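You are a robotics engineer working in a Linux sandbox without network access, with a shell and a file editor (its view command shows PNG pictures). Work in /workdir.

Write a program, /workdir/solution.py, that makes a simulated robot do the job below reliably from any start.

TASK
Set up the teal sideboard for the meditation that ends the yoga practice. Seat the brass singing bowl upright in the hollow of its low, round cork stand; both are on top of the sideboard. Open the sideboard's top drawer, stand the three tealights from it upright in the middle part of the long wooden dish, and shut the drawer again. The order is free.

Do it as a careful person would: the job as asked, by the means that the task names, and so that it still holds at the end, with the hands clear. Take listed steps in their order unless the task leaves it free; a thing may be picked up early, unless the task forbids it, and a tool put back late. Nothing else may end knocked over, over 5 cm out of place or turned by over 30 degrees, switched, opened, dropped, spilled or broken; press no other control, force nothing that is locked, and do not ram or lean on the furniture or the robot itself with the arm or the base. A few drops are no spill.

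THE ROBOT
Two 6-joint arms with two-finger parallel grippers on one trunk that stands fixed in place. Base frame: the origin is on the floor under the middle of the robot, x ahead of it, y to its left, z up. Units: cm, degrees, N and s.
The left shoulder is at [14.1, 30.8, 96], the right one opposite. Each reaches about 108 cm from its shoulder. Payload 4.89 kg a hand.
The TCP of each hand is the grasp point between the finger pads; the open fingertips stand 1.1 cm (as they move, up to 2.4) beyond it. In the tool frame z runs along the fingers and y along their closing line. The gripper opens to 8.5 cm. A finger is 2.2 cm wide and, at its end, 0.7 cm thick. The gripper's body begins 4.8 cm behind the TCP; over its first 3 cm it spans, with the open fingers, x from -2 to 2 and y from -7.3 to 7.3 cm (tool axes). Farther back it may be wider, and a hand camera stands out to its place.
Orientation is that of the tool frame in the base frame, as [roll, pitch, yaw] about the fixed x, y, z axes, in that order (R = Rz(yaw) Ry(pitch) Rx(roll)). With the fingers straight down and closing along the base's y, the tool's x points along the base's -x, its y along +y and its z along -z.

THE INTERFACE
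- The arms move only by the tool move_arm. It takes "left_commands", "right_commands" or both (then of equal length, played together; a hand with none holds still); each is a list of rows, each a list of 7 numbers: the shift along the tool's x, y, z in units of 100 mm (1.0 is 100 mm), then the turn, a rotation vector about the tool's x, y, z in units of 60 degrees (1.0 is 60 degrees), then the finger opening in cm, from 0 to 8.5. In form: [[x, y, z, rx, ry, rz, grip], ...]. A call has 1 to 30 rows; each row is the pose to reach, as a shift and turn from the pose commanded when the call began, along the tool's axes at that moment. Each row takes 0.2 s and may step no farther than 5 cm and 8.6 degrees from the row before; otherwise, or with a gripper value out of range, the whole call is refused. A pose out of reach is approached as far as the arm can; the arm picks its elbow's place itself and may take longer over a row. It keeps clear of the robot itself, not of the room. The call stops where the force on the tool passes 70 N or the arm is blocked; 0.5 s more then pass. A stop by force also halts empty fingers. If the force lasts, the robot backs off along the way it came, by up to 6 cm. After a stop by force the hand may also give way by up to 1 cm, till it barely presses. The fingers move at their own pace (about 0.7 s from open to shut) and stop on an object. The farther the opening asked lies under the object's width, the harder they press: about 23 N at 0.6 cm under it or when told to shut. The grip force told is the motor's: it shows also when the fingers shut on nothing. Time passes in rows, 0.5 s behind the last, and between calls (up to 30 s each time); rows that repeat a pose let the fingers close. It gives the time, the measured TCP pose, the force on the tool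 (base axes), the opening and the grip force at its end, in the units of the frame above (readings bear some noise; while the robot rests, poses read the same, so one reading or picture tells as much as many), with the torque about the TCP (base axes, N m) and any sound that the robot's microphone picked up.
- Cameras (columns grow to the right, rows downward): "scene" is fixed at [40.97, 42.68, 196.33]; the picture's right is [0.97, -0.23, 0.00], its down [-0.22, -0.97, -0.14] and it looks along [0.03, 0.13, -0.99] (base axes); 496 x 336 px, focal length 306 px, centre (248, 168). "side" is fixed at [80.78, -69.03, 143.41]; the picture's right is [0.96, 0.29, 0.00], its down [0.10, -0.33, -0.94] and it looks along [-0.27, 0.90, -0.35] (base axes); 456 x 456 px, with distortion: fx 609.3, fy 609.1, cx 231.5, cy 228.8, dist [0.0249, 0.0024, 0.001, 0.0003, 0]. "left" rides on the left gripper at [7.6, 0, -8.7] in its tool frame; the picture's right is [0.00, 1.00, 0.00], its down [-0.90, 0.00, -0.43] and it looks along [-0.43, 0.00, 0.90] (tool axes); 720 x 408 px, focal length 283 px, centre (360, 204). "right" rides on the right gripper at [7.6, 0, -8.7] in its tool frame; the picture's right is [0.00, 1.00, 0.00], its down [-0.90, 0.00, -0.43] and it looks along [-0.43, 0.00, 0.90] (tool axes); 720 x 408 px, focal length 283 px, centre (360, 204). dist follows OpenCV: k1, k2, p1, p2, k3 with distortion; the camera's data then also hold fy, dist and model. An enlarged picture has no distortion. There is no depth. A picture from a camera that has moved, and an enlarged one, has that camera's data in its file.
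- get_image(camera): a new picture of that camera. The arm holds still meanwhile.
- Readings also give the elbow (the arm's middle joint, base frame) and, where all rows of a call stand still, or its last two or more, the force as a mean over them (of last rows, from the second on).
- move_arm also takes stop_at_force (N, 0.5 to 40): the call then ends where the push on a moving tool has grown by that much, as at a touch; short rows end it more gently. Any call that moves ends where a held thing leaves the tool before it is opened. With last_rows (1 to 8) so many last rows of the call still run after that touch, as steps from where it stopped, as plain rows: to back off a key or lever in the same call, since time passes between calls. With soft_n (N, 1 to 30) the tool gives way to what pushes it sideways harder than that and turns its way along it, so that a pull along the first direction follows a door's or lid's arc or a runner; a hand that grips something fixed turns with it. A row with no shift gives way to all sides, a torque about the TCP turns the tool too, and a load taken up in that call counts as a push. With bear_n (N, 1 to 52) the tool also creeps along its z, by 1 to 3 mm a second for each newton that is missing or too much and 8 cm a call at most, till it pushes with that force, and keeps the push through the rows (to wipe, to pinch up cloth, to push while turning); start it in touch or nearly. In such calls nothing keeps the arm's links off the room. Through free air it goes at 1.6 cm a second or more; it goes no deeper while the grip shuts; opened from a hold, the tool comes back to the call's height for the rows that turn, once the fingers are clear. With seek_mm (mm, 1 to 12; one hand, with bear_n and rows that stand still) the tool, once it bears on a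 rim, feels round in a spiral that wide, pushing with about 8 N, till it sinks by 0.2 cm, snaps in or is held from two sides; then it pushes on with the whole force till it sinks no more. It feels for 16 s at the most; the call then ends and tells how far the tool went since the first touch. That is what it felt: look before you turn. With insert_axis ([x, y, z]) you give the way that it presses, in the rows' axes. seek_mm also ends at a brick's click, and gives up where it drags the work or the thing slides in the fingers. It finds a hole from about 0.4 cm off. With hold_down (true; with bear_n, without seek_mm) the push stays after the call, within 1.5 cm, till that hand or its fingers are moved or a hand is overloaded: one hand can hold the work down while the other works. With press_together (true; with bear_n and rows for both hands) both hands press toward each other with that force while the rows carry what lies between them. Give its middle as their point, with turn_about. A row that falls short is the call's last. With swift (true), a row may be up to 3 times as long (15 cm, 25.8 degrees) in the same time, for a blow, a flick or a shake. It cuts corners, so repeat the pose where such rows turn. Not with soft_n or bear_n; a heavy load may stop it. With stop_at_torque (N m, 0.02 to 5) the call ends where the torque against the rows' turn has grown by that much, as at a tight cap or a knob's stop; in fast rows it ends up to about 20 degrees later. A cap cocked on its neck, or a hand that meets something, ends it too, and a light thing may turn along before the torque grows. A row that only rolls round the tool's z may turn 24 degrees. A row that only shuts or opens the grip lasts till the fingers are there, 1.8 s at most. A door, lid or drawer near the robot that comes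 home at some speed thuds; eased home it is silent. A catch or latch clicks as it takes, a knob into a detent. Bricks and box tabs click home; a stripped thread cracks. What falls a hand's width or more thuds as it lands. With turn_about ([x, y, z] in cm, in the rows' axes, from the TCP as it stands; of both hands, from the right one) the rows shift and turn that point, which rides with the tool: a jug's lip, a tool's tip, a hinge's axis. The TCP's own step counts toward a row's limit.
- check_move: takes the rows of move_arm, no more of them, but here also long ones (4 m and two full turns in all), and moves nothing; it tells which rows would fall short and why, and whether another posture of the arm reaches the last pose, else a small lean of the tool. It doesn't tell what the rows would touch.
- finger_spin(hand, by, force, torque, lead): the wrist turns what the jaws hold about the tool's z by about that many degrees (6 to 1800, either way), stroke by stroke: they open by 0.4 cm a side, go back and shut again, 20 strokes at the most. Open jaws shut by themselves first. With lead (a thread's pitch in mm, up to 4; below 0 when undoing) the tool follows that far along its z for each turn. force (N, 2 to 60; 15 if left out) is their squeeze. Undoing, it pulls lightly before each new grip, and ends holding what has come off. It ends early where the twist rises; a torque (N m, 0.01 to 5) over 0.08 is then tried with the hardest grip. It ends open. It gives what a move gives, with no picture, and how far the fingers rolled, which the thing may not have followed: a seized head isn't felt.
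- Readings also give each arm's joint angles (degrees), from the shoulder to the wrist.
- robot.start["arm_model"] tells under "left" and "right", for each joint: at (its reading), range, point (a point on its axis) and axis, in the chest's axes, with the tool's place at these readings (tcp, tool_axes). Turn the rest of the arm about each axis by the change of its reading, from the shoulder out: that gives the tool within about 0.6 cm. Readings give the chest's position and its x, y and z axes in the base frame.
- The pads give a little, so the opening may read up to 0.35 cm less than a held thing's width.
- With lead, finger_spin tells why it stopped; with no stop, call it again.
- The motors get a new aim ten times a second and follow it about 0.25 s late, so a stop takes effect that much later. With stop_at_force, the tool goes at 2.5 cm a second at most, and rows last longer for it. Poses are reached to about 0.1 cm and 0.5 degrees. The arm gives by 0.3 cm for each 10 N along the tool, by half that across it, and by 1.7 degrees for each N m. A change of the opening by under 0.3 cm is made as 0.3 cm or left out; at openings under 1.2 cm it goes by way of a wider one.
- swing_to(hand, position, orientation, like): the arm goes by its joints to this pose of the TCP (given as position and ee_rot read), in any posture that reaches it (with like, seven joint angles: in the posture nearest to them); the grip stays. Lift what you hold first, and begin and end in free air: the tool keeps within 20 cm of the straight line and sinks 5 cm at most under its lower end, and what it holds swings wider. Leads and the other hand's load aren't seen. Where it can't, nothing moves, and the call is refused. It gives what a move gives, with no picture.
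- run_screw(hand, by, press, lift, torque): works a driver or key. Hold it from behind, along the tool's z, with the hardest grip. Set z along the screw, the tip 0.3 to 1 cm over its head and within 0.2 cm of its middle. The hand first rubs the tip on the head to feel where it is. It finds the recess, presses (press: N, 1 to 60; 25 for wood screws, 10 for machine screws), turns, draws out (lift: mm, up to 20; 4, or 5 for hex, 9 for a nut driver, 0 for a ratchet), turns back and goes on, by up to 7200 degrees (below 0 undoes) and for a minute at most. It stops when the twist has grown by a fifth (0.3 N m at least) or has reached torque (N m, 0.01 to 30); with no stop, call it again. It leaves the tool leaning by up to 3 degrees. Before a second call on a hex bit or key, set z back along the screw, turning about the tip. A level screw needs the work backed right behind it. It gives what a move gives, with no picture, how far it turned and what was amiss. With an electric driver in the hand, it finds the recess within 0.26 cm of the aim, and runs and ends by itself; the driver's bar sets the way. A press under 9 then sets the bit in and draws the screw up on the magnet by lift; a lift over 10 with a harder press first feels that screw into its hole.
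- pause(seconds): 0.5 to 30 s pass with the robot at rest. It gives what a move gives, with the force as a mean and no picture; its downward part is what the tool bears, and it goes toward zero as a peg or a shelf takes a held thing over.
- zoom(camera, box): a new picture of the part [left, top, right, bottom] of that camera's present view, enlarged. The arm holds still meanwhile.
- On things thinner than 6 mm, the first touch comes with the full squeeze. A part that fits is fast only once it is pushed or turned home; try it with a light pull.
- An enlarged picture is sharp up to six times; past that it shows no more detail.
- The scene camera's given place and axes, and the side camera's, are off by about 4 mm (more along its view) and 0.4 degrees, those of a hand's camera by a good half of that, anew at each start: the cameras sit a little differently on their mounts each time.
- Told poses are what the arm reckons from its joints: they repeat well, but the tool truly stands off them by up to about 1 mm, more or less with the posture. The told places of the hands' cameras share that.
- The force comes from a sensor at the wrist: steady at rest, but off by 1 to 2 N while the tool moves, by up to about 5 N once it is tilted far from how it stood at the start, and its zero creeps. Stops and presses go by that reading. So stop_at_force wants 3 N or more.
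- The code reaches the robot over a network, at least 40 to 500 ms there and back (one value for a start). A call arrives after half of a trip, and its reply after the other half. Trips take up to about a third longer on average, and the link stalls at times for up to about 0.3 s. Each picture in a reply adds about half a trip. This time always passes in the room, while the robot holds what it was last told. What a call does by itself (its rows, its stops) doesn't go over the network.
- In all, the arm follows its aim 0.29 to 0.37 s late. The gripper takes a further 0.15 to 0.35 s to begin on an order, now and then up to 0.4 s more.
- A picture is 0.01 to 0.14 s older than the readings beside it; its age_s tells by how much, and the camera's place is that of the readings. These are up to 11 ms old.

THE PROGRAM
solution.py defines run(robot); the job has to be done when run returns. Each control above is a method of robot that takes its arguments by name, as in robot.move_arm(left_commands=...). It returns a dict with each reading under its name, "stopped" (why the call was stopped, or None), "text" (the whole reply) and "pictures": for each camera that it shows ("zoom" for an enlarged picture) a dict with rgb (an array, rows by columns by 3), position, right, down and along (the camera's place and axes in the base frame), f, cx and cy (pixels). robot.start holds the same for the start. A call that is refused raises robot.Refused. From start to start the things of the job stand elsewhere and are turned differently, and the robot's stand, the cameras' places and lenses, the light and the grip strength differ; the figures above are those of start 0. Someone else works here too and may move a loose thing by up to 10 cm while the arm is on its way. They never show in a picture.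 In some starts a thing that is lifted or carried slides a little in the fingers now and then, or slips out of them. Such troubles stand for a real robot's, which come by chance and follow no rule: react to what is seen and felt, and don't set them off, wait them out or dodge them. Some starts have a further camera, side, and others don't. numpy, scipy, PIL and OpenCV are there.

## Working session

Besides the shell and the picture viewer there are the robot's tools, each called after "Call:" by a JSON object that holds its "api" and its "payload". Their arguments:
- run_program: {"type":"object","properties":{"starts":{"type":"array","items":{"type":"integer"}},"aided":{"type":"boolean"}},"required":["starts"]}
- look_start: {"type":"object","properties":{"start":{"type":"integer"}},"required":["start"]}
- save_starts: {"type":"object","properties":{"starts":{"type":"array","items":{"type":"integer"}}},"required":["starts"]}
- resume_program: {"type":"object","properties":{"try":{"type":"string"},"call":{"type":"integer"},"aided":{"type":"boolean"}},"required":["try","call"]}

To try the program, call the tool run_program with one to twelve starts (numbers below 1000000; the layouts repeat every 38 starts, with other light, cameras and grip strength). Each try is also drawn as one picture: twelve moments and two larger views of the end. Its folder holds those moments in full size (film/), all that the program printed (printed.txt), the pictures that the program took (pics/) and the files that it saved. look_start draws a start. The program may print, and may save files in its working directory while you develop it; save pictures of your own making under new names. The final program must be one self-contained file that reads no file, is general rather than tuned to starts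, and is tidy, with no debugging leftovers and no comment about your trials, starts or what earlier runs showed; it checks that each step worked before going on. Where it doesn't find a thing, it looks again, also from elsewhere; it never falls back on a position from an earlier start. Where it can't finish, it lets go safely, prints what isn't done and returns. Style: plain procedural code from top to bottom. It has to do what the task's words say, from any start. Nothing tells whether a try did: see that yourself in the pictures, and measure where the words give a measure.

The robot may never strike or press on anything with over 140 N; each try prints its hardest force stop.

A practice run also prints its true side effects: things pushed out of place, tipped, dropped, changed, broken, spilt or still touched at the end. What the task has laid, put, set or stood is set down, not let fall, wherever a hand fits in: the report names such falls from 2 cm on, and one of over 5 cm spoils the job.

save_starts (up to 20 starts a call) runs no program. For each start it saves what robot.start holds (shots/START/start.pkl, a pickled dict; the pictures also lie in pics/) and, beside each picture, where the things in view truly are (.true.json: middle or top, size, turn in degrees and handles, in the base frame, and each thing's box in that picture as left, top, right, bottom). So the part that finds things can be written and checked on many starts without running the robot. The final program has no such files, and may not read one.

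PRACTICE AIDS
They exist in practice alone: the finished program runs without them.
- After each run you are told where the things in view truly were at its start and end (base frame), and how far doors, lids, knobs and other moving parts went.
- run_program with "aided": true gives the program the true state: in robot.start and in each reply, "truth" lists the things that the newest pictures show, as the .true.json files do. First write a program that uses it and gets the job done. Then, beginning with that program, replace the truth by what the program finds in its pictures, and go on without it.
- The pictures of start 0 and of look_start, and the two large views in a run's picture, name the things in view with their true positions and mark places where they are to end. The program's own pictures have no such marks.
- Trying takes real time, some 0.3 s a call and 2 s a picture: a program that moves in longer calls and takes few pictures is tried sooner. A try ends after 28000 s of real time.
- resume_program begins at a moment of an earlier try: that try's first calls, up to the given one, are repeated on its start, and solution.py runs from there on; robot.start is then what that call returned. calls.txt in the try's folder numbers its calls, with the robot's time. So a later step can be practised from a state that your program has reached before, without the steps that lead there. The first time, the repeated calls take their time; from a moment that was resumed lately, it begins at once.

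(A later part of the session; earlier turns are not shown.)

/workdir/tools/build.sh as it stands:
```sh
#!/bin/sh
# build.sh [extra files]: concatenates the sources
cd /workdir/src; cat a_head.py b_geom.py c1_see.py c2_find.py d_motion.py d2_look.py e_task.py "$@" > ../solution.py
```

Call:
{"api": "run_program", "payload": {"starts": [41055,41056,41057,41058,41059,41060,41061]}}

```text
start 41055: the program ran to its end; ended at 401 s after 164 calls; force stops 0; side effects: none; picture: runs/047_start41055/film.png
truly, at the start (base frame, cm): singing bowl middle [84.0, 21.0, 94.7], turned -90.0 degrees; bowl ring top [93.1, 2.5, 91.3], turned -27.0 degrees; top drawer of the sideboard middle [78.1, -20.0, 78.3], slid to 0.0 (shut 0.0, open 24.0); long dish top [78.2, -9.5, 91.3], turned -90.0 degrees; lace runner middle [69.8, -22.3, 90.5], its own corners [[65.4, 31.9, 90.6], [64.9, -76.0, 90.6], [73.4, -76.5, 90.6], [73.8, 31.5, 90.6]], 100% lying open; round white shell middle [77.0, -44.8, 99.9], turned -165.0 degrees; candle glass middle [81.2, -34.2, 98.0], turned -90.0 degrees; pale blue candle middle [81.2, -34.2, 96.6], turned -90.0 degrees; long wooden dish middle [78.2, -9.5, 93.0], turned -90.0 degrees; small wooden plinth middle [77.5, -44.2, 93.6], turned -100.0 degrees
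truly, at the end (base frame, cm): singing bowl middle [91.9, 2.4, 95.6], turned -84.0 degrees; bowl ring top [91.9, 2.4, 91.3], turned -27.0 degrees; top drawer of the sideboard middle [78.1, -20.0, 78.3], slid to -0.0 (shut 0.0, open 24.0); tealight middle [78.2, -15.4, 92.1], turned 156.0 degrees; long dish top [78.2, -9.5, 91.3], turned -90.0 degrees; tealight middle [78.0, -9.1, 92.1], turned 170.0 degrees; tealight middle [78.1, -3.4, 92.1], turned 63.0 degrees; white conch shell middle [77.7, -65.3, 96.8], turned -145.0 degrees; round white shell middle [77.0, -44.8, 99.9], turned -165.0 degrees
truly, parts that move: top drawer of the sideboard slides from 0 (shut) to 240 (open) mm: 0 at the start, 0 to 240 on the way, -0 at the end; second drawer of the sideboard slides from 0 (shut) to 240 (open) mm: 0 at the start, 0 to 0 on the way, 0 at the end; middle drawer of the sideboard slides from 0 (shut) to 240 (open) mm: 0 at the start, 0 to 0 on the way, 0 at the end; right glass door of the sideboard turns from 0 (shut) to 105 (open) degrees: 0 at the start, 0 to 0 on the way, 0 at the end; left glass door of the sideboard turns from 0 (shut) to 105 (open) degrees: 0 at the start, 0 to 0 on the way, 0 at the end

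start 41056: the program ran to its end; ended at 428 s after 182 calls; force stops 0; side effects: none; picture: runs/047_start41056/film.png
truly, at the start (base frame, cm): singing bowl middle [86.6, 31.4, 94.7], turned 82.0 degrees; bowl ring top [90.8, 14.2, 91.3], turned -10.0 degrees; top drawer of the sideboard middle [73.1, -10.0, 78.3], slid to 0.0 (shut 0.0, open 24.0); long dish top [73.2, 0.5, 91.3], turned -90.0 degrees
truly, at the end (base frame, cm): singing bowl middle [86.9, 13.9, 95.6], turned 85.0 degrees; bowl ring top [86.9, 13.9, 91.3], turned -11.0 degrees; top drawer of the sideboard middle [73.1, -10.0, 78.3], slid to -0.0 (shut 0.0, open 24.0); tealight middle [73.1, 0.2, 92.1], turned 4.0 degrees; long dish top [73.2, 0.5, 91.3], turned -90.0 degrees; tealight middle [73.2, -5.5, 92.1], turned -90.0 degrees; tealight middle [73.2, 6.4, 92.1], turned 137.0 degrees; white conch shell middle [72.7, -55.3, 96.8], turned -145.0 degrees; ink flower tile middle [76.6, 49.5, 98.7], turned -122.0 degrees; cork lid middle [87.5, 51.0, 126.6], turned -90.0 degrees; blue speckled glass ball middle [87.5, 51.0, 133.9], turned -90.0 degrees; carved stopper middle [85.0, 80.0, 102.1], turned -90.0 degrees
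truly, parts that move: top drawer of the sideboard slides from 0 (shut) to 240 (open) mm: 0 at the start, 0 to 240 on the way, -0 at the end; second drawer of the sideboard slides from 0 (shut) to 240 (open) mm: 0 at the start, 0 to 0 on the way, 0 at the end; middle drawer of the sideboard slides from 0 (shut) to 240 (open) mm: 0 at the start, 0 to 0 on the way, 0 at the end; left glass door of the sideboard turns from 0 (shut) to 105 (open) degrees: 0 at the start, 0 to 0 on the way, 0 at the end
Setback: the tealight is not where it was.

start 41057: the program ran to its end; ended at 428 s after 177 calls; force stops 0; side effects: none; picture: runs/047_start41057/film.png
truly, at the start (base frame, cm): singing bowl middle [87.7, 30.8, 94.7], turned -90.0 degrees; bowl ring top [99.4, 15.4, 91.3], turned -88.0 degrees; top drawer of the sideboard middle [83.1, -10.0, 78.3], slid to 0.0 (shut 0.0, open 24.0); long dish top [83.2, 0.5, 91.3], turned -90.0 degrees; lace runner middle [74.8, -12.3, 90.5], its own corners [[70.4, 41.9, 90.6], [69.9, -66.0, 90.6], [78.4, -66.5, 90.6], [78.8, 41.5, 90.6]], 100% lying open; round white shell middle [82.0, -34.8, 99.9], turned -165.0 degrees; candle glass middle [86.2, -24.2, 98.0], turned -90.0 degrees; pale blue candle middle [86.2, -24.2, 96.6], turned -90.0 degrees; small wooden plinth middle [82.5, -34.2, 93.6], turned -100.0 degrees; long wooden dish middle [83.2, 0.5, 93.0], turned -90.0 degrees
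truly, at the end (base frame, cm): singing bowl middle [97.0, 15.3, 95.6], turned -86.0 degrees; bowl ring top [97.0, 15.3, 91.3], turned -87.0 degrees; top drawer of the sideboard middle [83.1, -10.0, 78.3], slid to 0.0 (shut 0.0, open 24.0); tealight middle [83.3, -5.5, 92.1], turned 148.0 degrees; long dish top [83.2, 0.5, 91.3], turned -90.0 degrees; tealight middle [83.4, 6.5, 92.1], turned 29.0 degrees; tealight middle [83.1, 0.8, 92.1], turned 14.0 degrees
truly, parts that move: top drawer of the sideboard slides from 0 (shut) to 240 (open) mm: 0 at the start, 0 to 240 on the way, 0 at the end; second drawer of the sideboard slides from 0 (shut) to 240 (open) mm: 0 at the start, 0 to 0 on the way, 0 at the end; middle drawer of the sideboard slides from 0 (shut) to 240 (open) mm: 0 at the start, 0 to 0 on the way, 0 at the end; left glass door of the sideboard turns from 0 (shut) to 105 (open) degrees: 0 at the start, 0 to 0 on the way, 0 at the end; right glass door of the sideboard turns from 0 (shut) to 105 (open) degrees: 0 at the start, 0 to 0 on the way, 0 at the end
Setback: the tealight is not where it was.

start 41058: the program ran to its end; ended at 418 s after 167 calls; force stops 0; side effects: none; picture: runs/047_start41058/film.png
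truly, at the start (base frame, cm): singing bowl middle [92.4, 24.9, 94.7], turned -174.0 degrees; bowl ring top [98.3, 7.4, 91.3], turned -176.0 degrees; top drawer of the sideboard middle [83.1, -15.0, 78.3], slid to 0.0 (shut 0.0, open 24.0); long dish top [85.0, -7.6, 91.4], turned -1.0 degrees; round white shell middle [82.0, -39.8, 99.9], turned -165.0 degrees
truly, at the end (base frame, cm): singing bowl middle [96.9, 7.2, 95.6], turned -170.0 degrees; bowl ring top [96.9, 7.2, 91.3], turned -176.0 degrees; top drawer of the sideboard middle [83.1, -15.0, 78.3], slid to 0.0 (shut 0.0, open 24.0); tealight middle [78.9, -7.7, 92.2], turned 22.0 degrees; long dish top [85.0, -7.6, 91.3], turned -1.0 degrees; tealight middle [90.9, -7.9, 92.2], turned -134.0 degrees; tealight middle [85.0, -7.8, 92.2], turned -92.0 degrees
truly, parts that move: top drawer of the sideboard slides from 0 (shut) to 240 (open) mm: 0 at the start, 0 to 240 on the way, 0 at the end; second drawer of the sideboard slides from 0 (shut) to 240 (open) mm: 0 at the start, 0 to 0 on the way, 0 at the end; middle drawer of the sideboard slides from 0 (shut) to 240 (open) mm: 0 at the start, 0 to 0 on the way, 0 at the end; left glass door of the sideboard turns from 0 (shut) to 105 (open) degrees: 0 at the start, 0 to 0 on the way, 0 at the end; right glass door of the sideboard turns from 0 (shut) to 105 (open) degrees: 0 at the start, 0 to 0 on the way, 0 at the end

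start 41059: the program ran to its end; ended at 380 s after 157 calls; force stops 0; side effects: none; picture: runs/047_start41059/film.png
truly, at the start (base frame, cm): singing bowl middle [92.0, 29.3, 94.7], turned -6.0 degrees; bowl ring top [96.4, 5.8, 91.3], turned -137.0 degrees; top drawer of the sideboard middle [78.1, -10.0, 78.3], slid to 0.0 (shut 0.0, open 24.0); long dish top [78.2, 0.5, 91.3], turned -90.0 degrees; lace runner middle [69.8, -12.3, 90.5], its own corners [[65.4, 42.0, 90.6], [64.9, -66.0, 90.6], [73.4, -66.5, 90.6], [73.8, 41.5, 90.6]], 100% lying open; round white shell middle [77.0, -34.8, 99.9], turned -165.0 degrees; candle glass middle [81.2, -24.2, 98.0], turned -90.0 degrees; pale blue candle middle [81.2, -24.2, 96.6], turned -90.0 degrees
truly, at the end (base frame, cm): singing bowl middle [92.3, 5.7, 95.6], turned 0.0 degrees; bowl ring top [92.3, 5.7, 91.3], turned -138.0 degrees; top drawer of the sideboard middle [78.1, -10.0, 78.3], slid to -0.0 (shut 0.0, open 24.0); tealight middle [78.1, -5.4, 92.1], turned 54.0 degrees; long dish top [78.2, 0.5, 91.3], turned -90.0 degrees; tealight middle [78.1, 6.6, 92.1], turned 62.0 degrees; tealight middle [78.1, 0.6, 92.1], turned 62.0 degrees; white conch shell middle [77.7, -55.3, 96.8], turned -145.0 degrees; ink flower tile middle [81.6, 49.5, 98.7], turned -122.0 degrees
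truly, parts that move: top drawer of the sideboard slides from 0 (shut) to 240 (open) mm: 0 at the start, 0 to 240 on the way, -0 at the end; second drawer of the sideboard slides from 0 (shut) to 240 (open) mm: 0 at the start, 0 to 0 on the way, 0 at the end; middle drawer of the sideboard slides from 0 (shut) to 240 (open) mm: 0 at the start, 0 to 0 on the way, 0 at the end; left glass door of the sideboard turns from 0 (shut) to 105 (open) degrees: 0 at the start, 0 to 0 on the way, 0 at the end; right glass door of the sideboard turns from 0 (shut) to 105 (open) degrees: 0 at the start, 0 to 0 on the way, 0 at the end

start 41060: the program ran to its end; ended at 425 s after 179 calls; force stops 0; side effects: none; picture: runs/047_start41060/film.png
truly, at the start (base frame, cm): singing bowl middle [92.3, 27.7, 94.7], turned 0.0 degrees; bowl ring top [93.6, -1.1, 91.3], turned -37.0 degrees; top drawer of the sideboard middle [78.1, -15.0, 78.3], slid to 0.0 (shut 0.0, open 24.0); long dish top [78.2, -4.5, 91.3], turned -90.0 degrees
truly, at the end (base frame, cm): singing bowl middle [91.8, -1.2, 95.6], turned 3.0 degrees; bowl ring top [91.8, -1.2, 91.3], turned -37.0 degrees; top drawer of the sideboard middle [78.1, -15.0, 78.3], slid to 0.0 (shut 0.0, open 24.0); tealight middle [78.1, 1.6, 92.1], turned 57.0 degrees; long dish top [78.2, -4.5, 91.3], turned -90.0 degrees; tealight middle [78.1, -10.4, 92.1], turned -139.0 degrees; tealight middle [78.2, -4.5, 92.1], turned 143.0 degrees; white conch shell middle [77.7, -60.3, 96.8], turned -145.0 degrees
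truly, parts that move: top drawer of the sideboard slides from 0 (shut) to 240 (open) mm: 0 at the start, 0 to 240 on the way, 0 at the end; second drawer of the sideboard slides from 0 (shut) to 240 (open) mm: 0 at the start, 0 to 0 on the way, 0 at the end; middle drawer of the sideboard slides from 0 (shut) to 240 (open) mm: 0 at the start, 0 to 0 on the way, 0 at the end; left glass door of the sideboard turns from 0 (shut) to 105 (open) degrees: 0 at the start, 0 to 0 on the way, 0 at the end; right glass door of the sideboard turns from 0 (shut) to 105 (open) degrees: 0 at the start, 0 to 0 on the way, 0 at the end

start 41061: the program ran to its end; ended at 460 s after 186 calls; force stops 0; side effects: none; picture: runs/047_start41061/film.png
truly, at the start (base frame, cm): singing bowl middle [89.8, 27.8, 94.7], turned -175.0 degrees; bowl ring top [95.3, 4.0, 91.3], turned -34.0 degrees; top drawer of the sideboard middle [78.1, -15.0, 78.3], slid to 0.0 (shut 0.0, open 24.0); long dish top [76.6, -0.5, 91.3], turned 90.0 degrees; lace runner middle [69.8, -17.3, 90.5], its own corners [[65.4, 36.9, 90.6], [64.9, -71.0, 90.6], [73.4, -71.5, 90.6], [73.8, 36.5, 90.6]], 100% lying open; round white shell middle [77.0, -39.8, 99.9], turned -165.0 degrees; candle glass middle [81.2, -29.2, 98.0], turned -90.0 degrees; pale blue candle middle [81.2, -29.2, 96.6], turned -90.0 degrees; long wooden dish middle [76.6, -0.5, 93.0], turned 90.0 degrees; small wooden plinth middle [77.5, -39.2, 93.6], turned -100.0 degrees; ink flower tile middle [81.6, 44.5, 98.7], turned -122.0 degrees
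truly, at the end (base frame, cm): singing bowl middle [92.0, 3.9, 95.6], turned -171.0 degrees; bowl ring top [92.0, 3.9, 91.3], turned -34.0 degrees; top drawer of the sideboard middle [78.1, -15.0, 78.3], slid to -0.0 (shut 0.0, open 24.0); tealight middle [76.5, -6.4, 92.1], turned -31.0 degrees; long dish top [76.6, -0.5, 91.3], turned 90.0 degrees; tealight middle [76.5, 5.6, 92.1], turned 62.0 degrees; tealight middle [76.8, -0.6, 92.1], turned 145.0 degrees; white conch shell middle [77.7, -60.3, 96.8], turned -145.0 degrees
truly, parts that move: top drawer of the sideboard slides from 0 (shut) to 240 (open) mm: 0 at the start, 0 to 240 on the way, -0 at the end; second drawer of the sideboard slides from 0 (shut) to 240 (open) mm: 0 at the start, 0 to 0 on the way, 0 at the end; middle drawer of the sideboard slides from 0 (shut) to 240 (open) mm: 0 at the start, 0 to 0 on the way, 0 at the end; left glass door of the sideboard turns from 0 (shut) to 105 (open) degrees: 0 at the start, 0 to 0 on the way, 0 at the end; right glass door of the sideboard turns from 0 (shut) to 105 (open) degrees: 0 at the start, 0 to 0 on the way, 0 at the end
```

```bash
cd /workdir; cmp solution.py keep/solution_v3.py && echo same; for d in runs/04[4-7]_*; do [ -s $d/printed.txt ] && echo "$d: $(cat $d/printed.txt | tr '\n' '|')"; done; ls runs/046_start41048 runs/046_start41048/pics | head -100; tail -75 runs/046_start41048/calls.txt | cut -c1-170
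```

```text
same
runs/045_start41038: Setback: the tealight is not where it was.|
runs/045_start41045: Setback: the bowl is not where it was.|
runs/046_start41048: Setback: the bowl is not where it was.|Setback: the place is out of reach.|Setback: the place is out of reach.|
runs/047_start41056: Setback: the tealight is not where it was.|
runs/047_start41057: Setback: the tealight is not where it was.|
runs/046_start41048:
calls.txt
film
film.png
pics
printed.txt
solution.py

runs/046_start41048/pics:
000_left.json
000_left.png
000_right.json
000_right.png
000_scene.json
000_scene.png
000_side.json
000_side.png
001_scene.json
001_scene.png
005_left.json
005_left.png
008_left.json
008_left.png
012_left.json
012_left.png
025_left.json
025_left.png
030_right.json
030_right.png
033_right.json
033_right.png
039_right.json
039_right.png
043_right.json
043_right.png
044_zoom.json
044_zoom.png
051_right.json
051_right.png
056_right.json
056_right.png
062_right.json
062_right.png
065_right.json
065_right.png
071_right.json
071_right.png
075_right.json
075_right.png
076_zoom.json
076_zoom.png
083_right.json
083_right.png
086_right.json
086_right.png
092_right.json
092_right.png
096_right.json
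096_right.png
112_right.json
112_right.png
126_right.json
126_right.png
130_right.json
130_right.png
134_right.json
134_right.png
135_zoom.json
135_zoom.png
140_right.json
140_right.png
145_right.json
145_right.png
150_right.json
150_right.png
157_left.json
157_left.png
167_left.json
167_left.png
171_left.json
171_left.png
175_left.json
175_left.png
185_left.json
185_left.png
187_left.json
187_left.png
190_left.json
190_left.png
197_left.json
197_left.png
199_left.json
199_left.png
201_left.json
201_left.png
203_left.json
203_left.png
208_left.json
208_left.png
212_left.json
127 344.6 s move_arm
128 354.6 s move_arm
129 359.6 s move_arm
130 362.3 s move_arm
131 364.1 s move_arm
132 366.5 s move_arm
133 366.8 s get_image
134 370.3 s move_arm
135 373.8 s move_arm
136 374.1 s get_image
137 378.6 s move_arm
138 382.8 s move_arm
139 385.8 s move_arm
140 386.1 s get_image
141 388.4 s move_arm
142 392.7 s move_arm
143 395.9 s move_arm
144 397.7 s move_arm
145 400.3 s move_arm
146 402.6 s move_arm
147 404.8 s move_arm
148 406.8 s move_arm
149 407.1 s get_image
150 409.6 s move_arm
151 409.9 s get_image
152 411.9 s move_arm
153 415.7 s move_arm
154 416.1 s get_image
155 418.4 s move_arm
156 421.1 s move_arm
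157 425.5 s move_arm
158 429.7 s move_arm
159 431.7 s move_arm
160 432.1 s get_image
161 434.4 s move_arm
162 434.7 s get_image
163 437.0 s move_arm
164 437.4 s get_image
165 439.8 s move_arm
166 440.2 s get_image
167 442.7 s move_arm
168 447.7 s move_arm
169 450.9 s move_arm
170 451.3 s get_image
171 454.8 s move_arm
172 458.0 s move_arm
173 461.0 s move_arm
174 461.4 s get_image
175 463.5 s move_arm
176 467.1 s move_arm
177 467.4 s get_image
178 469.5 s move_arm
179 473.3 s move_arm
180 473.7 s get_image
181 475.9 s move_arm
182 479.8 s move_arm
183 482.4 s move_arm
184 482.8 s get_image
185 490.6 s move_arm
186 490.9 s get_image
187 495.2 s move_arm
188 499.6 s move_arm
189 501.4 s move_arm
190 503.3 s move_arm
191 505.9 s move_arm
192 507.9 s move_arm
193 509.9 s move_arm
194 512.0 s move_arm
195 512.3 s get_image
196 515.6 s move_arm
197 519.8 s move_arm
198 524.0 s move_arm
199 526.0 s move_arm
200 526.4 s get_image
201 531.7 s move_arm
```

View /workdir/runs/046_start41048/film.png

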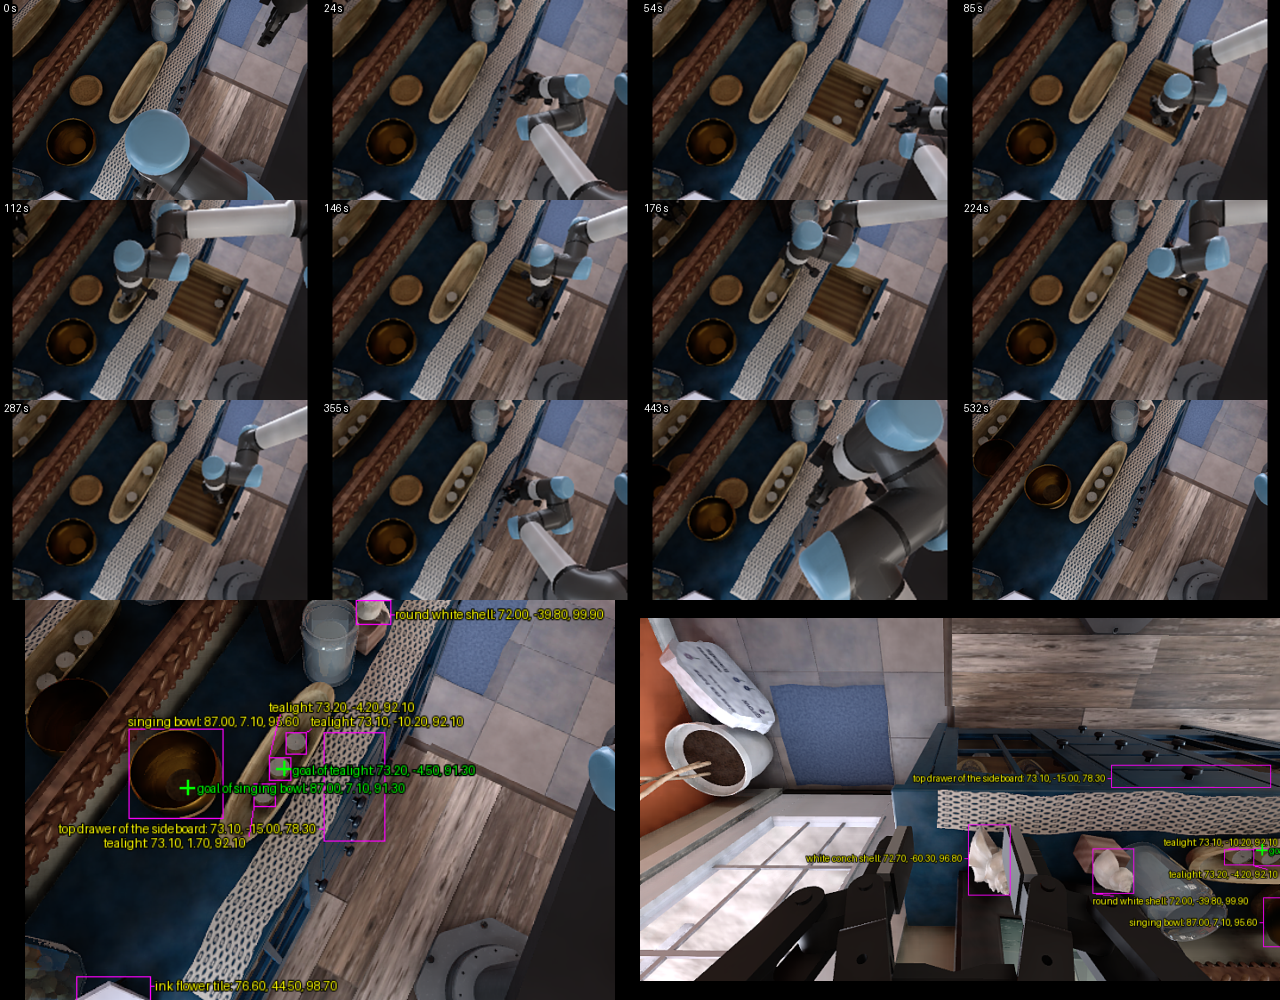

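```bash
cd /workdir; cat src/c2_find.py src/d_motion.py src/d2_look.py | cut -c1-200
```

```text
def flatten(view, origin, axes, halves, cell):
    """A grid of points on a plane, and the pixels at which a view shows them."""
    first, second = np.meshgrid(*[np.arange(-half, half + cell, cell) for half in halves])
    grid = origin + first[..., None] * axes[0] + second[..., None] * axes[1]
    return grid, project(view, grid)


def mean_under(values, free, kernel):
    """The mean of the values in view under a kernel at each place, and how much of the kernel is in view."""
    kernel = kernel.astype(np.float32) / kernel.sum()
    total, shown = [cv2.filter2D(layer, -1, kernel, borderType=cv2.BORDER_CONSTANT) for layer in (values * free, free)]
    return total / np.maximum(shown, 0.05), shown


def likely_places(view, image, ring, origin, axes, halves, angles, band, count):
    """The places and angles on a plane at which an image is highest inside a ring as against just outside."""
    cell, size = band / 3, np.abs(ring[:, :2]).max() + band
    grid, pixels = flatten(view, origin, axes, np.add(halves, size), cell)
    values, free = sample(image, pixels), sample(view["free"], pixels)
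    margin, scores = int(size / cell), []
    for angle in angles:
        body = np.zeros((2 * margin + 3, 2 * margin + 3), np.uint8)
        cv2.fillConvexPoly(body, np.round((placed(ring, [0, 0, 0, angle, 0, 0])[:, :2] / cell + margin + 1) * 16).astype(np.int32), 1, shift=4)
        brush = cv2.getStructuringElement(cv2.MORPH_ELLIPSE, (7, 7))
        inside, shown = mean_under(values, free, body - cv2.erode(body, brush))
        outside, _ = mean_under(values, free, cv2.dilate(body, brush) - body)
        scores.append(((inside - outside) * np.clip(2.5 * shown - 0.5, 0, 1))[margin:-margin, margin:-margin])
    grid, score, best = grid[margin:-margin, margin:-margin], np.max(scores, axis=0), np.argmax(scores, axis=0)
    places = []
    while len(places) < count and score.max() > 0.04:
        peak = np.unravel_index(np.argmax(score), score.shape)
        places.append(np.array([*grid[peak], angles[best[peak]] + bearing(axes[0]), 0, 0]))
        score[np.linalg.norm(grid - grid[peak], axis=-1) < 3] = 0
    return places


def best_fits(view, image, shape, places, spread, reach, contrast=0.12):
    """The places at which a shape's outline really shows, refined, the best first."""
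    fits = [fit_outline(view, image, [shape], place, spread, np.clip(pixels_of(view, place, reach), 4, 25), contrast) for place in places]
    return [(state, share) for state, shown, share in sorted(fits, key=lambda fit: -fit[2]) if shown > 0.25 and share > 0.55]


def level_axes(job):
    return toward(job["yaw"]), toward(job["yaw"] + 90)


def tint(view):
    """Wood, cork and the knob are warmer than the teal paint. Weighted by the light, warmth keeps its edges where shadows fall."""
    light = np.exp(view["brightness"])
    return np.clip(2 * np.tanh(view["warmth"] / 2) * light / cv2.GaussianBlur(light, (0, 0), 8), -1.5, 1.5)


def brassy(view):
    """Brass is warm even where it mirrors the dark."""
    return np.clip(view["warmth"], -0.8, 1.0)


def plain(view):
    """The tops of the tealights are greyer and brighter than the wood round them."""
    return 0.4 * view["brightness"] - np.minimum(np.abs(view["warmth"]), 0.8)


def shape_of(name):
    """The outline rings of a thing, counted down from the middle of its top."""
    if name == "dish":
        return rings((0, 18.15, 4.63), (-1.5, 17.35, 4.45), (-3.05, 15.6, 4.03), power=2.5)
    if name == "stand":
        return rings((-0.5, 6.12, 6.12), (0, 5.4, 5.4), (-2, 5.8, 5.8))
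    return rings((0, 7.62, 7.62), (-1.6, 7.66, 7.66), (-3.2, 7.66, 7.66), (-4.7, 6.95, 6.95), (-5.9, 5.6, 5.6))


def tips_of_bowl(view, bowl):
    """How far the bowl tips about x and y. The inner edge of its bright rim tells that more truly than its outline does."""
    mouth, reach = rings((0, BOWL_MOUTH_RADIUS, BOWL_MOUTH_RADIUS)), np.clip(pixels_of(view, bowl, 0.7), 4, 25)
    state, _, share = fit_outline(view, -view["brightness"], [mouth], bowl, [0.5, 0.5, 0.5, 0, 8, 8], reach, 0.12)
    return state[4:] if share > 0.9 else bowl[4:]


def find_on_top(view, job, name):
    """The state of the dish, the stand or the bowl, sought where it was and then all over the top; None if it does not show."""
    z, spread = {"dish": (DISH_RIM_Z, [1, 1, 0, 3, 0, 0]), "stand": (STAND_RIM_Z, [1, 1, 0, 0, 0, 0]),
                 "bowl": (TOP_Z + BOWL_HEIGHT, [1, 1, 0.5, 0, 3, 3])}[name]
    if name == "stand":
        view = blanked(view, [project(view, placed(shape_of(other), job[other])) for other in ("dish", "bowl") if other in job])
    image, shape, contrast = brassy(view) if name == "bowl" else tint(view), shape_of(name), 0.08 if name == "dish" else 0.12
    fits = best_fits(view, image, shape, [job[name]], spread, 1.0, contrast) if name in job else []
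    if not fits or fits[0][1] < 0.75:
        angles = np.arange(-90, 90, 4.0) if name == "dish" else [-job["yaw"]]
        sunk = 3.0 if name == "bowl" else 0.0
        places = likely_places(view, image, shape[:90] * (1 + sunk / 20), spot(job, 19, 10, z - sunk), level_axes(job), (16, 55), angles, 1.0, 4)
        fits += best_fits(view, image, shape, [at_height(place, z) for place in places], spread, 1.0 + sunk / 2, contrast)
    if not fits:
        return None
    state = max(fits, key=lambda fit: fit[1])[0]
    if name in job:
        state[3] = job[name][3] + wrapped(2 * (state[3] - job[name][3])) / 2
    if name == "bowl":
        state[4:] = tips_of_bowl(view, state)
    return state


def find_knob(view, job, near, halves):
    """The middle of the top drawer's knob, sought on the sideboard's front round a point; None if it does not show."""
    heights = np.linspace(-0.98, 0.98, 11)
    shape = rings(*[(KNOB_RADIUS * up, KNOB_RADIUS * wide, wide) for up, wide in zip(heights, np.sqrt(1 - heights ** 2))])
    places = likely_places(view, tint(view), rings((0, KNOB_RADIUS, KNOB_RADIUS)), near, (toward(job["yaw"] + 90), UP), halves, [0.0], 0.5, 4)
    for place in places:
        place[:3] = view["position"] + (place[:3] - view["position"]) * (KNOB_Z - view["position"][2]) / (place[2] - view["position"][2])
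    fits = best_fits(view, tint(view), shape, places, [1, 1, 0, 0, 0, 0], 0.6)
    return fits[0][0][:3] if fits else None


def find_lights(view, middle, axes, halves, count=5, least=0.55, finest=0.0):
    """The middles of the tealights' tops on a level plane at and round a point.

    They are the plain grey discs. Grey things narrower than the finest width, such as strands of lace, are wiped out first.
    """
    brush = cv2.getStructuringElement(cv2.MORPH_ELLIPSE, (int(pixels_of(view, middle, finest)) | 1,) * 2)
    image, top = cv2.morphologyEx(plain(view), cv2.MORPH_OPEN, brush), rings((0, LIGHT_RADIUS, LIGHT_RADIUS))
    places = [np.array([*middle, 0, 0, 0])] + likely_places(view, image, top, middle, axes, halves, [0.0], 0.6, count)
    lights = []
    for state, share in best_fits(view, image, top, places, [1, 1, 0, 0, 0, 0], 0.6):
        pixels = project(view, placed(top * 0.6, state))[None]
        free = sample(view["free"], pixels) > 0.99
        grey = free.any() and abs(np.median(sample(view["warmth"], pixels)[free])) < 0.28
        if grey and share > least and all(gap(state, light) > 3 for light in lights):
            lights.append(state[:3])
    return lights


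def find_rolled_light(view, floor, axes, halves):
    """The highest point and the axis of a tealight that stands on its rim round a point on a floor; None if none does."""
    image, band = plain(view), rings((0, LIGHT_HEIGHT / 2, LIGHT_RADIUS), power=6)
    shape = rings(*[(end * LIGHT_HEIGHT / 2, LIGHT_RADIUS, LIGHT_RADIUS) for end in (-1, 1)])[:, ::-1]
    for place in likely_places(view, image, band, floor + 1.6 * LIGHT_RADIUS * UP, axes, halves, np.arange(0, 180, 15.0), 0.6, 3):
        state, shown, share = fit_outline(view, image, [shape], at_height(place, floor[2] + LIGHT_RADIUS), [1, 1, 0, 10, 0, 0], 7, 0.12)
        if shown * share > 0.77:
            return state[:3] + LIGHT_RADIUS * UP, toward(state[3])
    return None


def find_front(view):
    """Where the sideboard stands, by the lace runner along the front of its dark teal top: a first guess of the knob, and the yaw."""
    cell, length, width = 0.8, 108, 8.6
    grid, pixels = flatten(view, np.array([70.0, 0.0, TOP_Z]), np.eye(3), (75, 130), cell)
    free, warmth, brightness = [sample(view[key], pixels) for key in ("free", "warmth", "brightness")]
    warmth, brightness = warmth - np.median(warmth[free > 0.5]), brightness - np.median(brightness[free > 0.5])
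    pattern = sample(np.sqrt(np.maximum(cv2.cornerMinEigenVal(np.exp(view["brightness"]), 5, 1), 0)), pixels)
    pattern = cv2.morphologyEx(np.clip(pattern / np.median(pattern[free > 0.5]) / 3 - 0.3, 0, 1), cv2.MORPH_OPEN, np.ones((5, 5)))
    lace = pattern * np.exp(-(warmth / 0.4) ** 2) * np.clip(2 * brightness + 1, 0, 1)
    teal = np.clip(-warmth / 0.5, 0, 1) * np.clip(-2 * brightness, 0, 1)
    first, second = np.meshgrid(*[np.arange(-85, 86) * cell] * 2)
    within_reach = (np.abs(grid[..., 0] - 70) < 28) & (np.abs(grid[..., 1]) < 60)
    best = (0.0, np.array([55.0, 0.0, KNOB_Z]), 0.0)
    for yaw in np.arange(-60, 60.1, 1.0):
        depth, side = (first * toward(angle)[0] + second * toward(angle)[1] for angle in (yaw, yaw + 90))
        runner, behind = (np.abs(depth) < width / 2) & (np.abs(side) < length / 2), (np.abs(depth - 18) < 12) & (np.abs(side) < length / 2)
        around = (np.abs(depth) < width / 2 + 3) & (np.abs(side) < length / 2 + 10) & ~runner
        (inside, shown), (outside, _), (paint, _) = mean_under(lace, free, runner), mean_under(lace, free, around), mean_under(teal, free, behind)
        score = (inside - outside) * np.minimum(paint, 0.3) * np.sqrt(np.maximum(shown, 0)) * within_reach
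        peak = np.unravel_index(np.argmax(score), score.shape)
        if score[peak] > best[0]:
            best = (score[peak], at_height(grid[peak] - 5.7 * toward(yaw) + 2.5 * toward(yaw + 90), KNOB_Z), yaw)
    return best


def find_opening(view, job):
    """How far the drawer stands open, by its teal front as seen from above; None if that does not show."""
    front = np.array(list(product((2.35, 3.95), (-14.2, 14.2), (83.9, 86.0))))
    guesses = [np.array([*spot(job, -opened, 0, 0), job["yaw"], 0, 0]) for opened in np.arange(DRAWER_TRAVEL, 3, -1.0)]
    fits = [fit_outline(view, -view["warmth"], [front], guess, [0.7, 0.7, 0, 0, 0, 0], 10, 0.12) for guess in guesses]
    state, shown, share = max(fits, key=lambda fit: fit[1] * fit[2])
    return -depth_of(job, state) if shown * share > 0.55 else None

# ---------------------------------------------------------------- moving

def where(job, hand):
    axes = Rotation.from_euler("xyz", job["now"][hand + "_ee_rot"], degrees=True).as_matrix()
    return pose_from(job["now"][hand + "_position"], axes)


def row_to(start, pose, opening):
    axes = tool_axes(start)
    turn = Rotation.from_matrix(axes.T @ tool_axes(pose)).as_rotvec(degrees=True)
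    return [float(value) for value in (*(axes.T @ (pose[:3] - start[:3]) / 10), *(turn / 60), opening)]


def send(robot, job, hand, rows, **options):
    """Plays rows on one arm; False where the call was stopped."""
    job["now"] = robot.move_arm(**{hand + "_commands": rows}, **options)
    job["opening"][hand] = rows[-1][6]
    return not job["now"]["stopped"]


def move(robot, job, hand, goal, opening=None, pace=4.0, **options):
    """Goes straight to a pose, easing in and out, at most a pace a row. False where a touch ended it."""
    opening = job["opening"][hand] if opening is None else opening
    start, goal = unwound(job, hand, where(job, hand)), unwound(job, hand, goal)
    way = goal - start
    length = max(np.linalg.norm(way[:3]) / pace, (np.abs(way[3]) + np.abs(way[4:]).sum() / 2) / 7, np.abs(way[4:]).sum() / 7)
    if length > 23:
        return all(move(robot, job, hand, pose, opening, pace, **options) for pose in (start + way / 2, goal))
    count = int(np.ceil(length)) + (1 if "stop_at_force" in options else 3)
    ramp = 1 if "stop_at_force" in options else 4
    speeds = np.minimum(np.minimum(np.arange(count, 0, -1), np.arange(1, count + 1)), ramp)
    rows = [row_to(start, start + share * way, opening) for share in np.cumsum(speeds) / speeds.sum()]
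    if not send(robot, job, hand, rows, **options):
        if "stop_at_force" not in options:
            raise Setback(f"the {hand} arm was stopped: {job['now']['stopped']}")
        return False
    if "soft_n" not in options and np.linalg.norm(where(job, hand)[:3] - goal[:3]) > 1.0 + np.linalg.norm(way[:3]) / 50:
        raise Setback(f"the {hand} arm does not reach")
    return True


def grip(robot, job, hand, opening):
    """Opens or shuts the fingers and gives the width at which they came to rest."""
    send(robot, job, hand, [[0.0] * 6 + [opening]] * 2)
    return job["now"][hand + "_width"]


def rise(robot, job, hand, height):
    pose = where(job, hand)
    if pose[2] < height - 0.5:
        move(robot, job, hand, leaned(job, hand, at_height(pose, height)), pace=2.5)


def travel(robot, job, hand, goal, opening=None, height=CROSSING_Z):
    """Rises, crosses and comes down to a pose. Wide turns are made in front of the sideboard."""
    rise(robot, job, hand, height)
    start, over = where(job, hand), leaned(job, hand, at_height(goal, max(goal[2], height)))
    turn = np.abs(unwound(job, hand, over) - unwound(job, hand, start))[3:].max()
    if turn > 40:
        if depth_of(job, start) > 0:
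            move(robot, job, hand, shifted(start, -(depth_of(job, start) + 4) * toward(job["yaw"])))
        if depth_of(job, over) > 0:
            move(robot, job, hand, shifted(over, -(depth_of(job, over) + 4) * toward(job["yaw"])), opening)
    move(robot, job, hand, over, opening)
    if goal[2] < height:
        move(robot, job, hand, goal, pace=2.5)


def rest_pose(job, hand):
    """Where an arm waits: high up on its own side, clear of the sideboard and of the other arm."""
    pose = pose_at([49.0, 67.0 if hand == "left" else -67.0, 125.0], 0)
    return shifted(pose, -max(depth_of(job, pose) + 10, 0) * toward(job["yaw"]))


def rest(robot, job, hand):
    pose, goal = where(job, hand), rest_pose(job, hand)
    if np.linalg.norm(pose[:3] - goal[:3]) > 3:
        rise(robot, job, hand, CROSSING_Z)
        if depth_of(job, pose) > 0:
            move(robot, job, hand, shifted(at_height(where(job, hand), max(pose[2], 112)), -(depth_of(job, pose) + 4) * toward(job["yaw"])))
        move(robot, job, hand, goal)


def other_hand(hand):
    return "left" if hand == "right" else "right"


def work_with(robot, job, hand):
    """Makes room for one hand by sending the other to rest."""
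    rest(robot, job, other_hand(hand))
    job["hand"] = hand
    return hand


def nearest_hand(job, *points):
    return min(HANDS, key=lambda hand: sum(gap(job["arms"][hand]["base"], point) for point in points))


def set_down(robot, job, hand, lowest):
    """Lowers what the hand holds until it touches; False where nothing was felt down to a height."""
    return not move(robot, job, hand, at_height(where(job, hand), lowest), pace=0.15, stop_at_force=3.5)


def holding(job, hand):
    return job["held"] is not None and job["now"][hand + "_width"] > (LIGHT_HELD if job["held"] == "light" else BOWL_HELD)


def release(robot, job, hand):
    """Opens the fingers no wider than they must, and takes the hand out from under the top and up."""
    opening = BOWL_OPENING if job["held"] == "bowl" else LIGHT_OPENING - 0.3
    if job["opening"][hand] < 3:
        grip(robot, job, hand, opening)
    job["held"], pose = None, where(job, hand)
    if pose[2] < TOP_Z and depth_of(job, pose) > -3:
        move(robot, job, hand, shifted(pose, -(depth_of(job, pose) + 4) * toward(job["yaw"])), pace=1.0)
    if pose[2] < CROSSING_Z:
        move(robot, job, hand, shifted(where(job, hand), 2 * UP), pace=1.0)
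        rise(robot, job, hand, CROSSING_Z)


def touch_pose(point, heading, tilt, roll=0.0):
    """The pose that has the lowest edge of the shut fingertips at a point."""
    pose = np.array([*point, heading, tilt, roll])
    axes = tool_axes(pose)
    return shifted(pose, axes @ [*(np.sign(axes[2, :2].round(2)) * (1.1, 0.7)), -fingertip(0.0)])


def drag(robot, job, hand, pose, shift):
    """Presses the shut fingertips lightly on a thing and draws it over its ground."""
    move(robot, job, hand, at_height(pose, where(job, hand)[2]), 0.0)
    move(robot, job, hand, shifted(pose, 1.0 * UP), pace=0.5, stop_at_force=4)
    if not set_down(robot, job, hand, pose[2] - 0.6) or where(job, hand)[2] > pose[2] + 0.7:
        raise Setback("the fingertips did not come down on the thing to be drawn")
    move(robot, job, hand, shifted(where(job, hand), -0.13 * UP))
    move(robot, job, hand, shifted(where(job, hand), shift), pace=0.4, stop_at_force=12)
    move(robot, job, hand, shifted(where(job, hand), 3 * UP), pace=1.0)


# ---------------------------------------------------------------- looking

def look(robot, job, hand):
    """What a hand's camera shows now, with its mount and its colour cast corrected and its own gripper blanked."""
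    view, pose, width = view_of(robot.get_image(camera=hand)["pictures"][hand]), where(job, hand), job["now"][hand + "_width"]
    if job["mounts"][hand][2] < 0.7 and width > 8.3:
        job["mounts"][hand] = mount_error(view, pose)
    offset, grey, share = job["mounts"][hand]
    if share > 0.5:
        view["position"] += tool_axes(pose) @ offset
        view["warmth"] -= grey
    return without_gripper(view, pose, width)


def shows_wick(robot, hand, view, light):
    """Whether an enlarged part of a view shows a wick in the middle of a tealight's top. The underside is smooth."""
    pixel = project(view, light)
    picture = robot.zoom(camera=hand, box=[int(edge) for edge in (*(pixel - 32), *(pixel + 32))])["pictures"]["zoom"]
    zoom = {**view_of(picture), "position": view["position"]}
    patch = sample(cv2.GaussianBlur(zoom["brightness"], (0, 0), 2), flatten(zoom, light, np.eye(3), (0.7, 0.7), 0.04)[1])
    return np.abs(patch - cv2.medianBlur(patch, 5)).max() > 0.08


def overview(robot, job, hand, side):
    """A look at the sideboard's top from high over its front edge."""
    travel(robot, job, hand, leaned(job, hand, pose_at(spot(job, 0, side, OVERVIEW_Z), job["yaw"], 18)), None if job["held"] else 8.5)
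    return look(robot, job, hand)


def locate(robot, job, hand, name, view):
    """Notes where the dish, the stand or the bowl is and gives the view that showed it. Only overviews tell of a new place."""
    for side in (None, *OVERVIEW_SIDES):
        view = view if side is None else overview(robot, job, hand, side)
        state = find_on_top(view, job, name)
        if state is not None and (side is not None or gap(state, job.get(name, state)) < 4):
            job[name] = state
            return view
    raise Setback(f"the {name} is not to be seen")


def confirm(robot, job, hand, name, tolerance):
    """Looks afresh at a thing that the hand is about to work on; it has to be near its known place."""
    known, view = job[name], look(robot, job, hand)
    if locate(robot, job, hand, name, view) is not view or gap(known, job[name]) > tolerance:
        raise Setback(f"the {name} is not where it was")


def survey(robot, job):
    """Finds the sideboard's front and the things on its top."""
    _, job["knob"], job["yaw"] = find_front(view_of(robot.get_image(camera="scene")["pictures"]["scene"]))
    hand = work_with(robot, job, nearest_hand(job, spot(job, 0, 25, 0)))
    for side in (OVERVIEW_SIDES[0], *OVERVIEW_SIDES):
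        guess, view = job["knob"], overview(robot, job, hand, side)
        score, knob, yaw = find_front(view)
        if score > 0.06:
            job["knob"], job["yaw"] = knob, yaw
            if gap(guess, knob) < 8:
                for name in ("dish", "bowl", "stand"):
                    locate(robot, job, hand, name, view)
                return
    raise Setback("the sideboard is not to be seen")
```

```bash
cd /workdir; cat src/x_log.py; ls tools; tools/build.sh x_log.py; ls shots | head -80 | tr '\n' ' '
```

```text
# ================= development logging
import pickle, builtins, inspect as _inspect
LOG = []
TRACE = open("trace.txt", "w")
CALLS = [0]
TRUTH = [[]]
def note(*a):
    builtins.print(*a, file=TRACE, flush=True)
def print(*a):
    note("##", *a)
    builtins.print(*a)
def r2(a): return np.round(a, 2).tolist()
_send = send
def send(robot, job, hand, rows, **options):
    ok = _send(robot, job, hand, rows, **options)
    n = job["now"]; CALLS[0] += 1
    p = where(job, hand)
    uv = (round(float(depth_of(job, p)), 2), round(float(side_of(job, p)), 2)) if "knob" in job else ""
    note(CALLS[0], "t", n["t"], hand[0], len(rows), r2(p), "uv", uv, "F", n[hand + "_ft_force"], "w", n[hand + "_width"], options, n["stopped"] or "", *[l for l in n["text"].split("\n") if "reach" in l or "sound" in l.lower() or "heard" in l])
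    return ok
class Spy:
    def __init__(self, robot): self.robot = robot
    def get_image(self, camera):
        self.reply = self.robot.get_image(camera=camera)
        return self.reply
_look = look
def look(robot, job, hand):
    spy = Spy(robot); view = _look(spy, job, hand); CALLS[0] += 1
    TRUTH[0] = spy.reply.get("truth", [])
    tag = "/".join(f.function for f in _inspect.stack()[1:3])
    LOG.append(pickle.loads(pickle.dumps(dict(tag=tag, camera=hand, truth=TRUTH[0], t=spy.reply.get("t"), call=CALLS[0],
               now={k: v for k, v in job["now"].items() if k not in ("pictures", "truth", "arm_model")}, job={k: v for k, v in job.items() if k != "now"}))))
    pickle.dump(LOG, open("log.pkl", "wb"))
    note(CALLS[0], "look", tag)
    return view
def named(name): return [t for t in TRUTH[0] if t["name"] == name]
_find_on_top, _find_knob, _find_lights, _find_front = find_on_top, find_knob, find_lights, find_front
def find_on_top(view, job, name):
    s = _find_on_top(view, job, name); t = named({"dish": "long dish", "stand": "bowl ring", "bowl": "singing bowl"}[name])
    err = ""
    if s is not None and t:
        e = s[:2] - (t[0]["centre"] if name == "bowl" else t[0]["top"])[:2]
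        err = r2([e @ toward(s[3])[:2], e @ toward(s[3] + 90)[:2], wrapped(2 * (s[3] - t[0]["yaw"])) / 2]) if name == "dish" else r2(e)
        if name == "bowl": err = (err, t[0]["centre"][2], t[0]["tilt"])
    note("   F", name, None if s is None else r2(s), "ERR", err)
    return s
def find_knob(view, job, *a):
    s = _find_knob(view, job, *a); t = named("top drawer of the sideboard")
    note("   F knob", None if s is None else r2(s), "ERR", r2(s - t[0]["handles"][0]) if t and s is not None else "")
    return s
def find_lights(view, *a, **k):
    S = _find_lights(view, *a, **k); L = [np.array(t["centre"]) for t in named("tealight")]
    note("   F lights", [r2(s) for s in S], "ERR", [r2((s - min(L, key=lambda l: gap(l, s)))[:2]) for s in S] if L else "", "true", [(t["centre"], t["tilt"]) for t in named("tealight")])
    return S
def find_front(view):
    r = _find_front(view); note("   F front", round(float(r[0]), 3), r2(r[1]), r[2]); return r
_rolled = find_rolled_light
def find_rolled_light(*a):
    r = _rolled(*a); note("   F rolled", [r2(x) for x in r or []], [(t["centre"], t["tilt"]) for t in named("tealight")]); return r
_wick, _median = shows_wick, cv2.medianBlur
def shows_wick(robot, hand, view, light):
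    seen = []
    def spy(patch, k):
        m = _median(patch, k); seen.append(float(np.abs(patch - m).max())); return m
    cv2.medianBlur = spy
    r = _wick(robot, hand, view, light); cv2.medianBlur = _median; CALLS[0] += 1
    T = named("tealight")
    note("   WICK", r, round(seen[0], 3), min(T, key=lambda t: gap(t["centre"], light))["tilt"] if T else "")
    return r
_tips = tips_of_bowl
def tips_of_bowl(view, bowl):
    r = _tips(view, bowl); t = named("singing bowl")
    note("   TIPS", r2(r), round(float(np.hypot(*r)), 1), "outline", r2(bowl[4:]), "true", t[0]["tilt"] if t else ""); return r
build.sh
cam.py
edit.py
g.py
lib0.py
mont.py
runlog.py
shots.py
summ.py
t_b.py
t_beside.py
t_bowl.py
t_corner.py
t_cres.py
t_crops.py
t_dish.py
t_disp.py
t_drags.py
t_draw.py
t_drops.py
t_feas.py
t_feas2.py
t_front.py
t_front2.py
t_front3.py
t_front4.py
t_geom.py
t_hand.py
t_held.py
t_lace.py
t_lace2.py
t_lights.py
t_lights2.py
t_map.py
t_margin.py
t_mount.py
t_open.py
t_outline.py
t_ov.py
t_over.py
t_res.py
t_res2.py
t_res3.py
t_rim.py
t_rim2.py
t_seat.py
t_shape.py
t_share.py
t_slide.py
t_slide2.py
t_stand.py
t_survey.py
t_tilt.py
t_tilt2.py
t_tilt3.py
t_tilt4.py
t_turn.py
t_wick.py
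t_wick2.py
t_wick3.py
tips.sh
0 1 10 107 11 12 13 14 15 16 17 18 19 2 20 21 22 23 24 25 26 27 28 29 3 30 31 32 33 34 35 36 37 38 39 4 40 41 42 43 44 45 46 47 48 49 5 50 51 52 53 54 55 56 57 58 59 6 60 61 62 63 64 65 66 67 68 69 7 70 71 72 73 74 75 76 8 9 
```

Call:
{"api": "run_program", "payload": {"starts": [41048], "aided": true}}

```text
start 41048: the program ran to its end; ended at 485 s after 180 calls; force stops 0; side effects: none; picture: runs/048_start41048/film.png
truly, at the start (base frame, cm): singing bowl middle [80.8, 25.8, 94.7], turned -175.0 degrees; bowl ring top [89.5, 7.2, 91.3], turned -39.0 degrees; top drawer of the sideboard middle [73.1, -15.0, 78.3], slid to 0.0 (shut 0.0, open 24.0); long dish top [73.2, -4.5, 91.3], turned -90.0 degrees; ink flower tile middle [76.6, 44.5, 98.7], turned -122.0 degrees; lace runner middle [64.8, -17.3, 90.5], its own corners [[60.4, 36.9, 90.6], [59.9, -71.0, 90.6], [68.4, -71.5, 90.6], [68.8, 36.5, 90.6]], 100% lying open; cork lid middle [87.5, 46.0, 126.6], turned -90.0 degrees; round white shell middle [72.0, -39.8, 99.9], turned -165.0 degrees; blue speckled glass ball middle [87.5, 46.0, 133.9], turned -90.0 degrees
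truly, at the end (base frame, cm): singing bowl middle [86.9, 7.1, 95.6], turned -172.0 degrees; bowl ring top [86.9, 7.1, 91.3], turned -39.0 degrees; top drawer of the sideboard middle [73.1, -15.0, 78.3], slid to 0.0 (shut 0.0, open 24.0); tealight middle [73.2, 1.7, 92.1], turned 155.0 degrees; long dish top [73.2, -4.5, 91.3], turned -90.0 degrees; tealight middle [73.0, -10.2, 92.1], turned 128.0 degrees; tealight middle [73.2, -4.2, 92.1], turned -135.0 degrees; white conch shell middle [72.7, -60.3, 96.8], turned -145.0 degrees; carved stopper middle [85.0, 75.0, 102.1], turned -90.0 degrees; ink flower tile middle [76.6, 44.5, 98.7], turned -122.0 degrees; cork lid middle [87.5, 46.0, 126.6], turned -90.0 degrees; round white shell middle [72.0, -39.8, 99.9], turned -165.0 degrees; blue speckled glass ball middle [87.5, 46.0, 133.9], turned -90.0 degrees
truly, parts that move: top drawer of the sideboard slides from 0 (shut) to 240 (open) mm: 0 at the start, 0 to 240 on the way, 0 at the end; second drawer of the sideboard slides from 0 (shut) to 240 (open) mm: 0 at the start, 0 to 0 on the way, 0 at the end; middle drawer of the sideboard slides from 0 (shut) to 240 (open) mm: 0 at the start, 0 to 0 on the way, 0 at the end; left glass door of the sideboard turns from 0 (shut) to 105 (open) degrees: 0 at the start, 0 to 0 on the way, 0 at the end; right glass door of the sideboard turns from 0 (shut) to 105 (open) degrees: 0 at the start, 0 to 0 on the way, 0 at the end
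```

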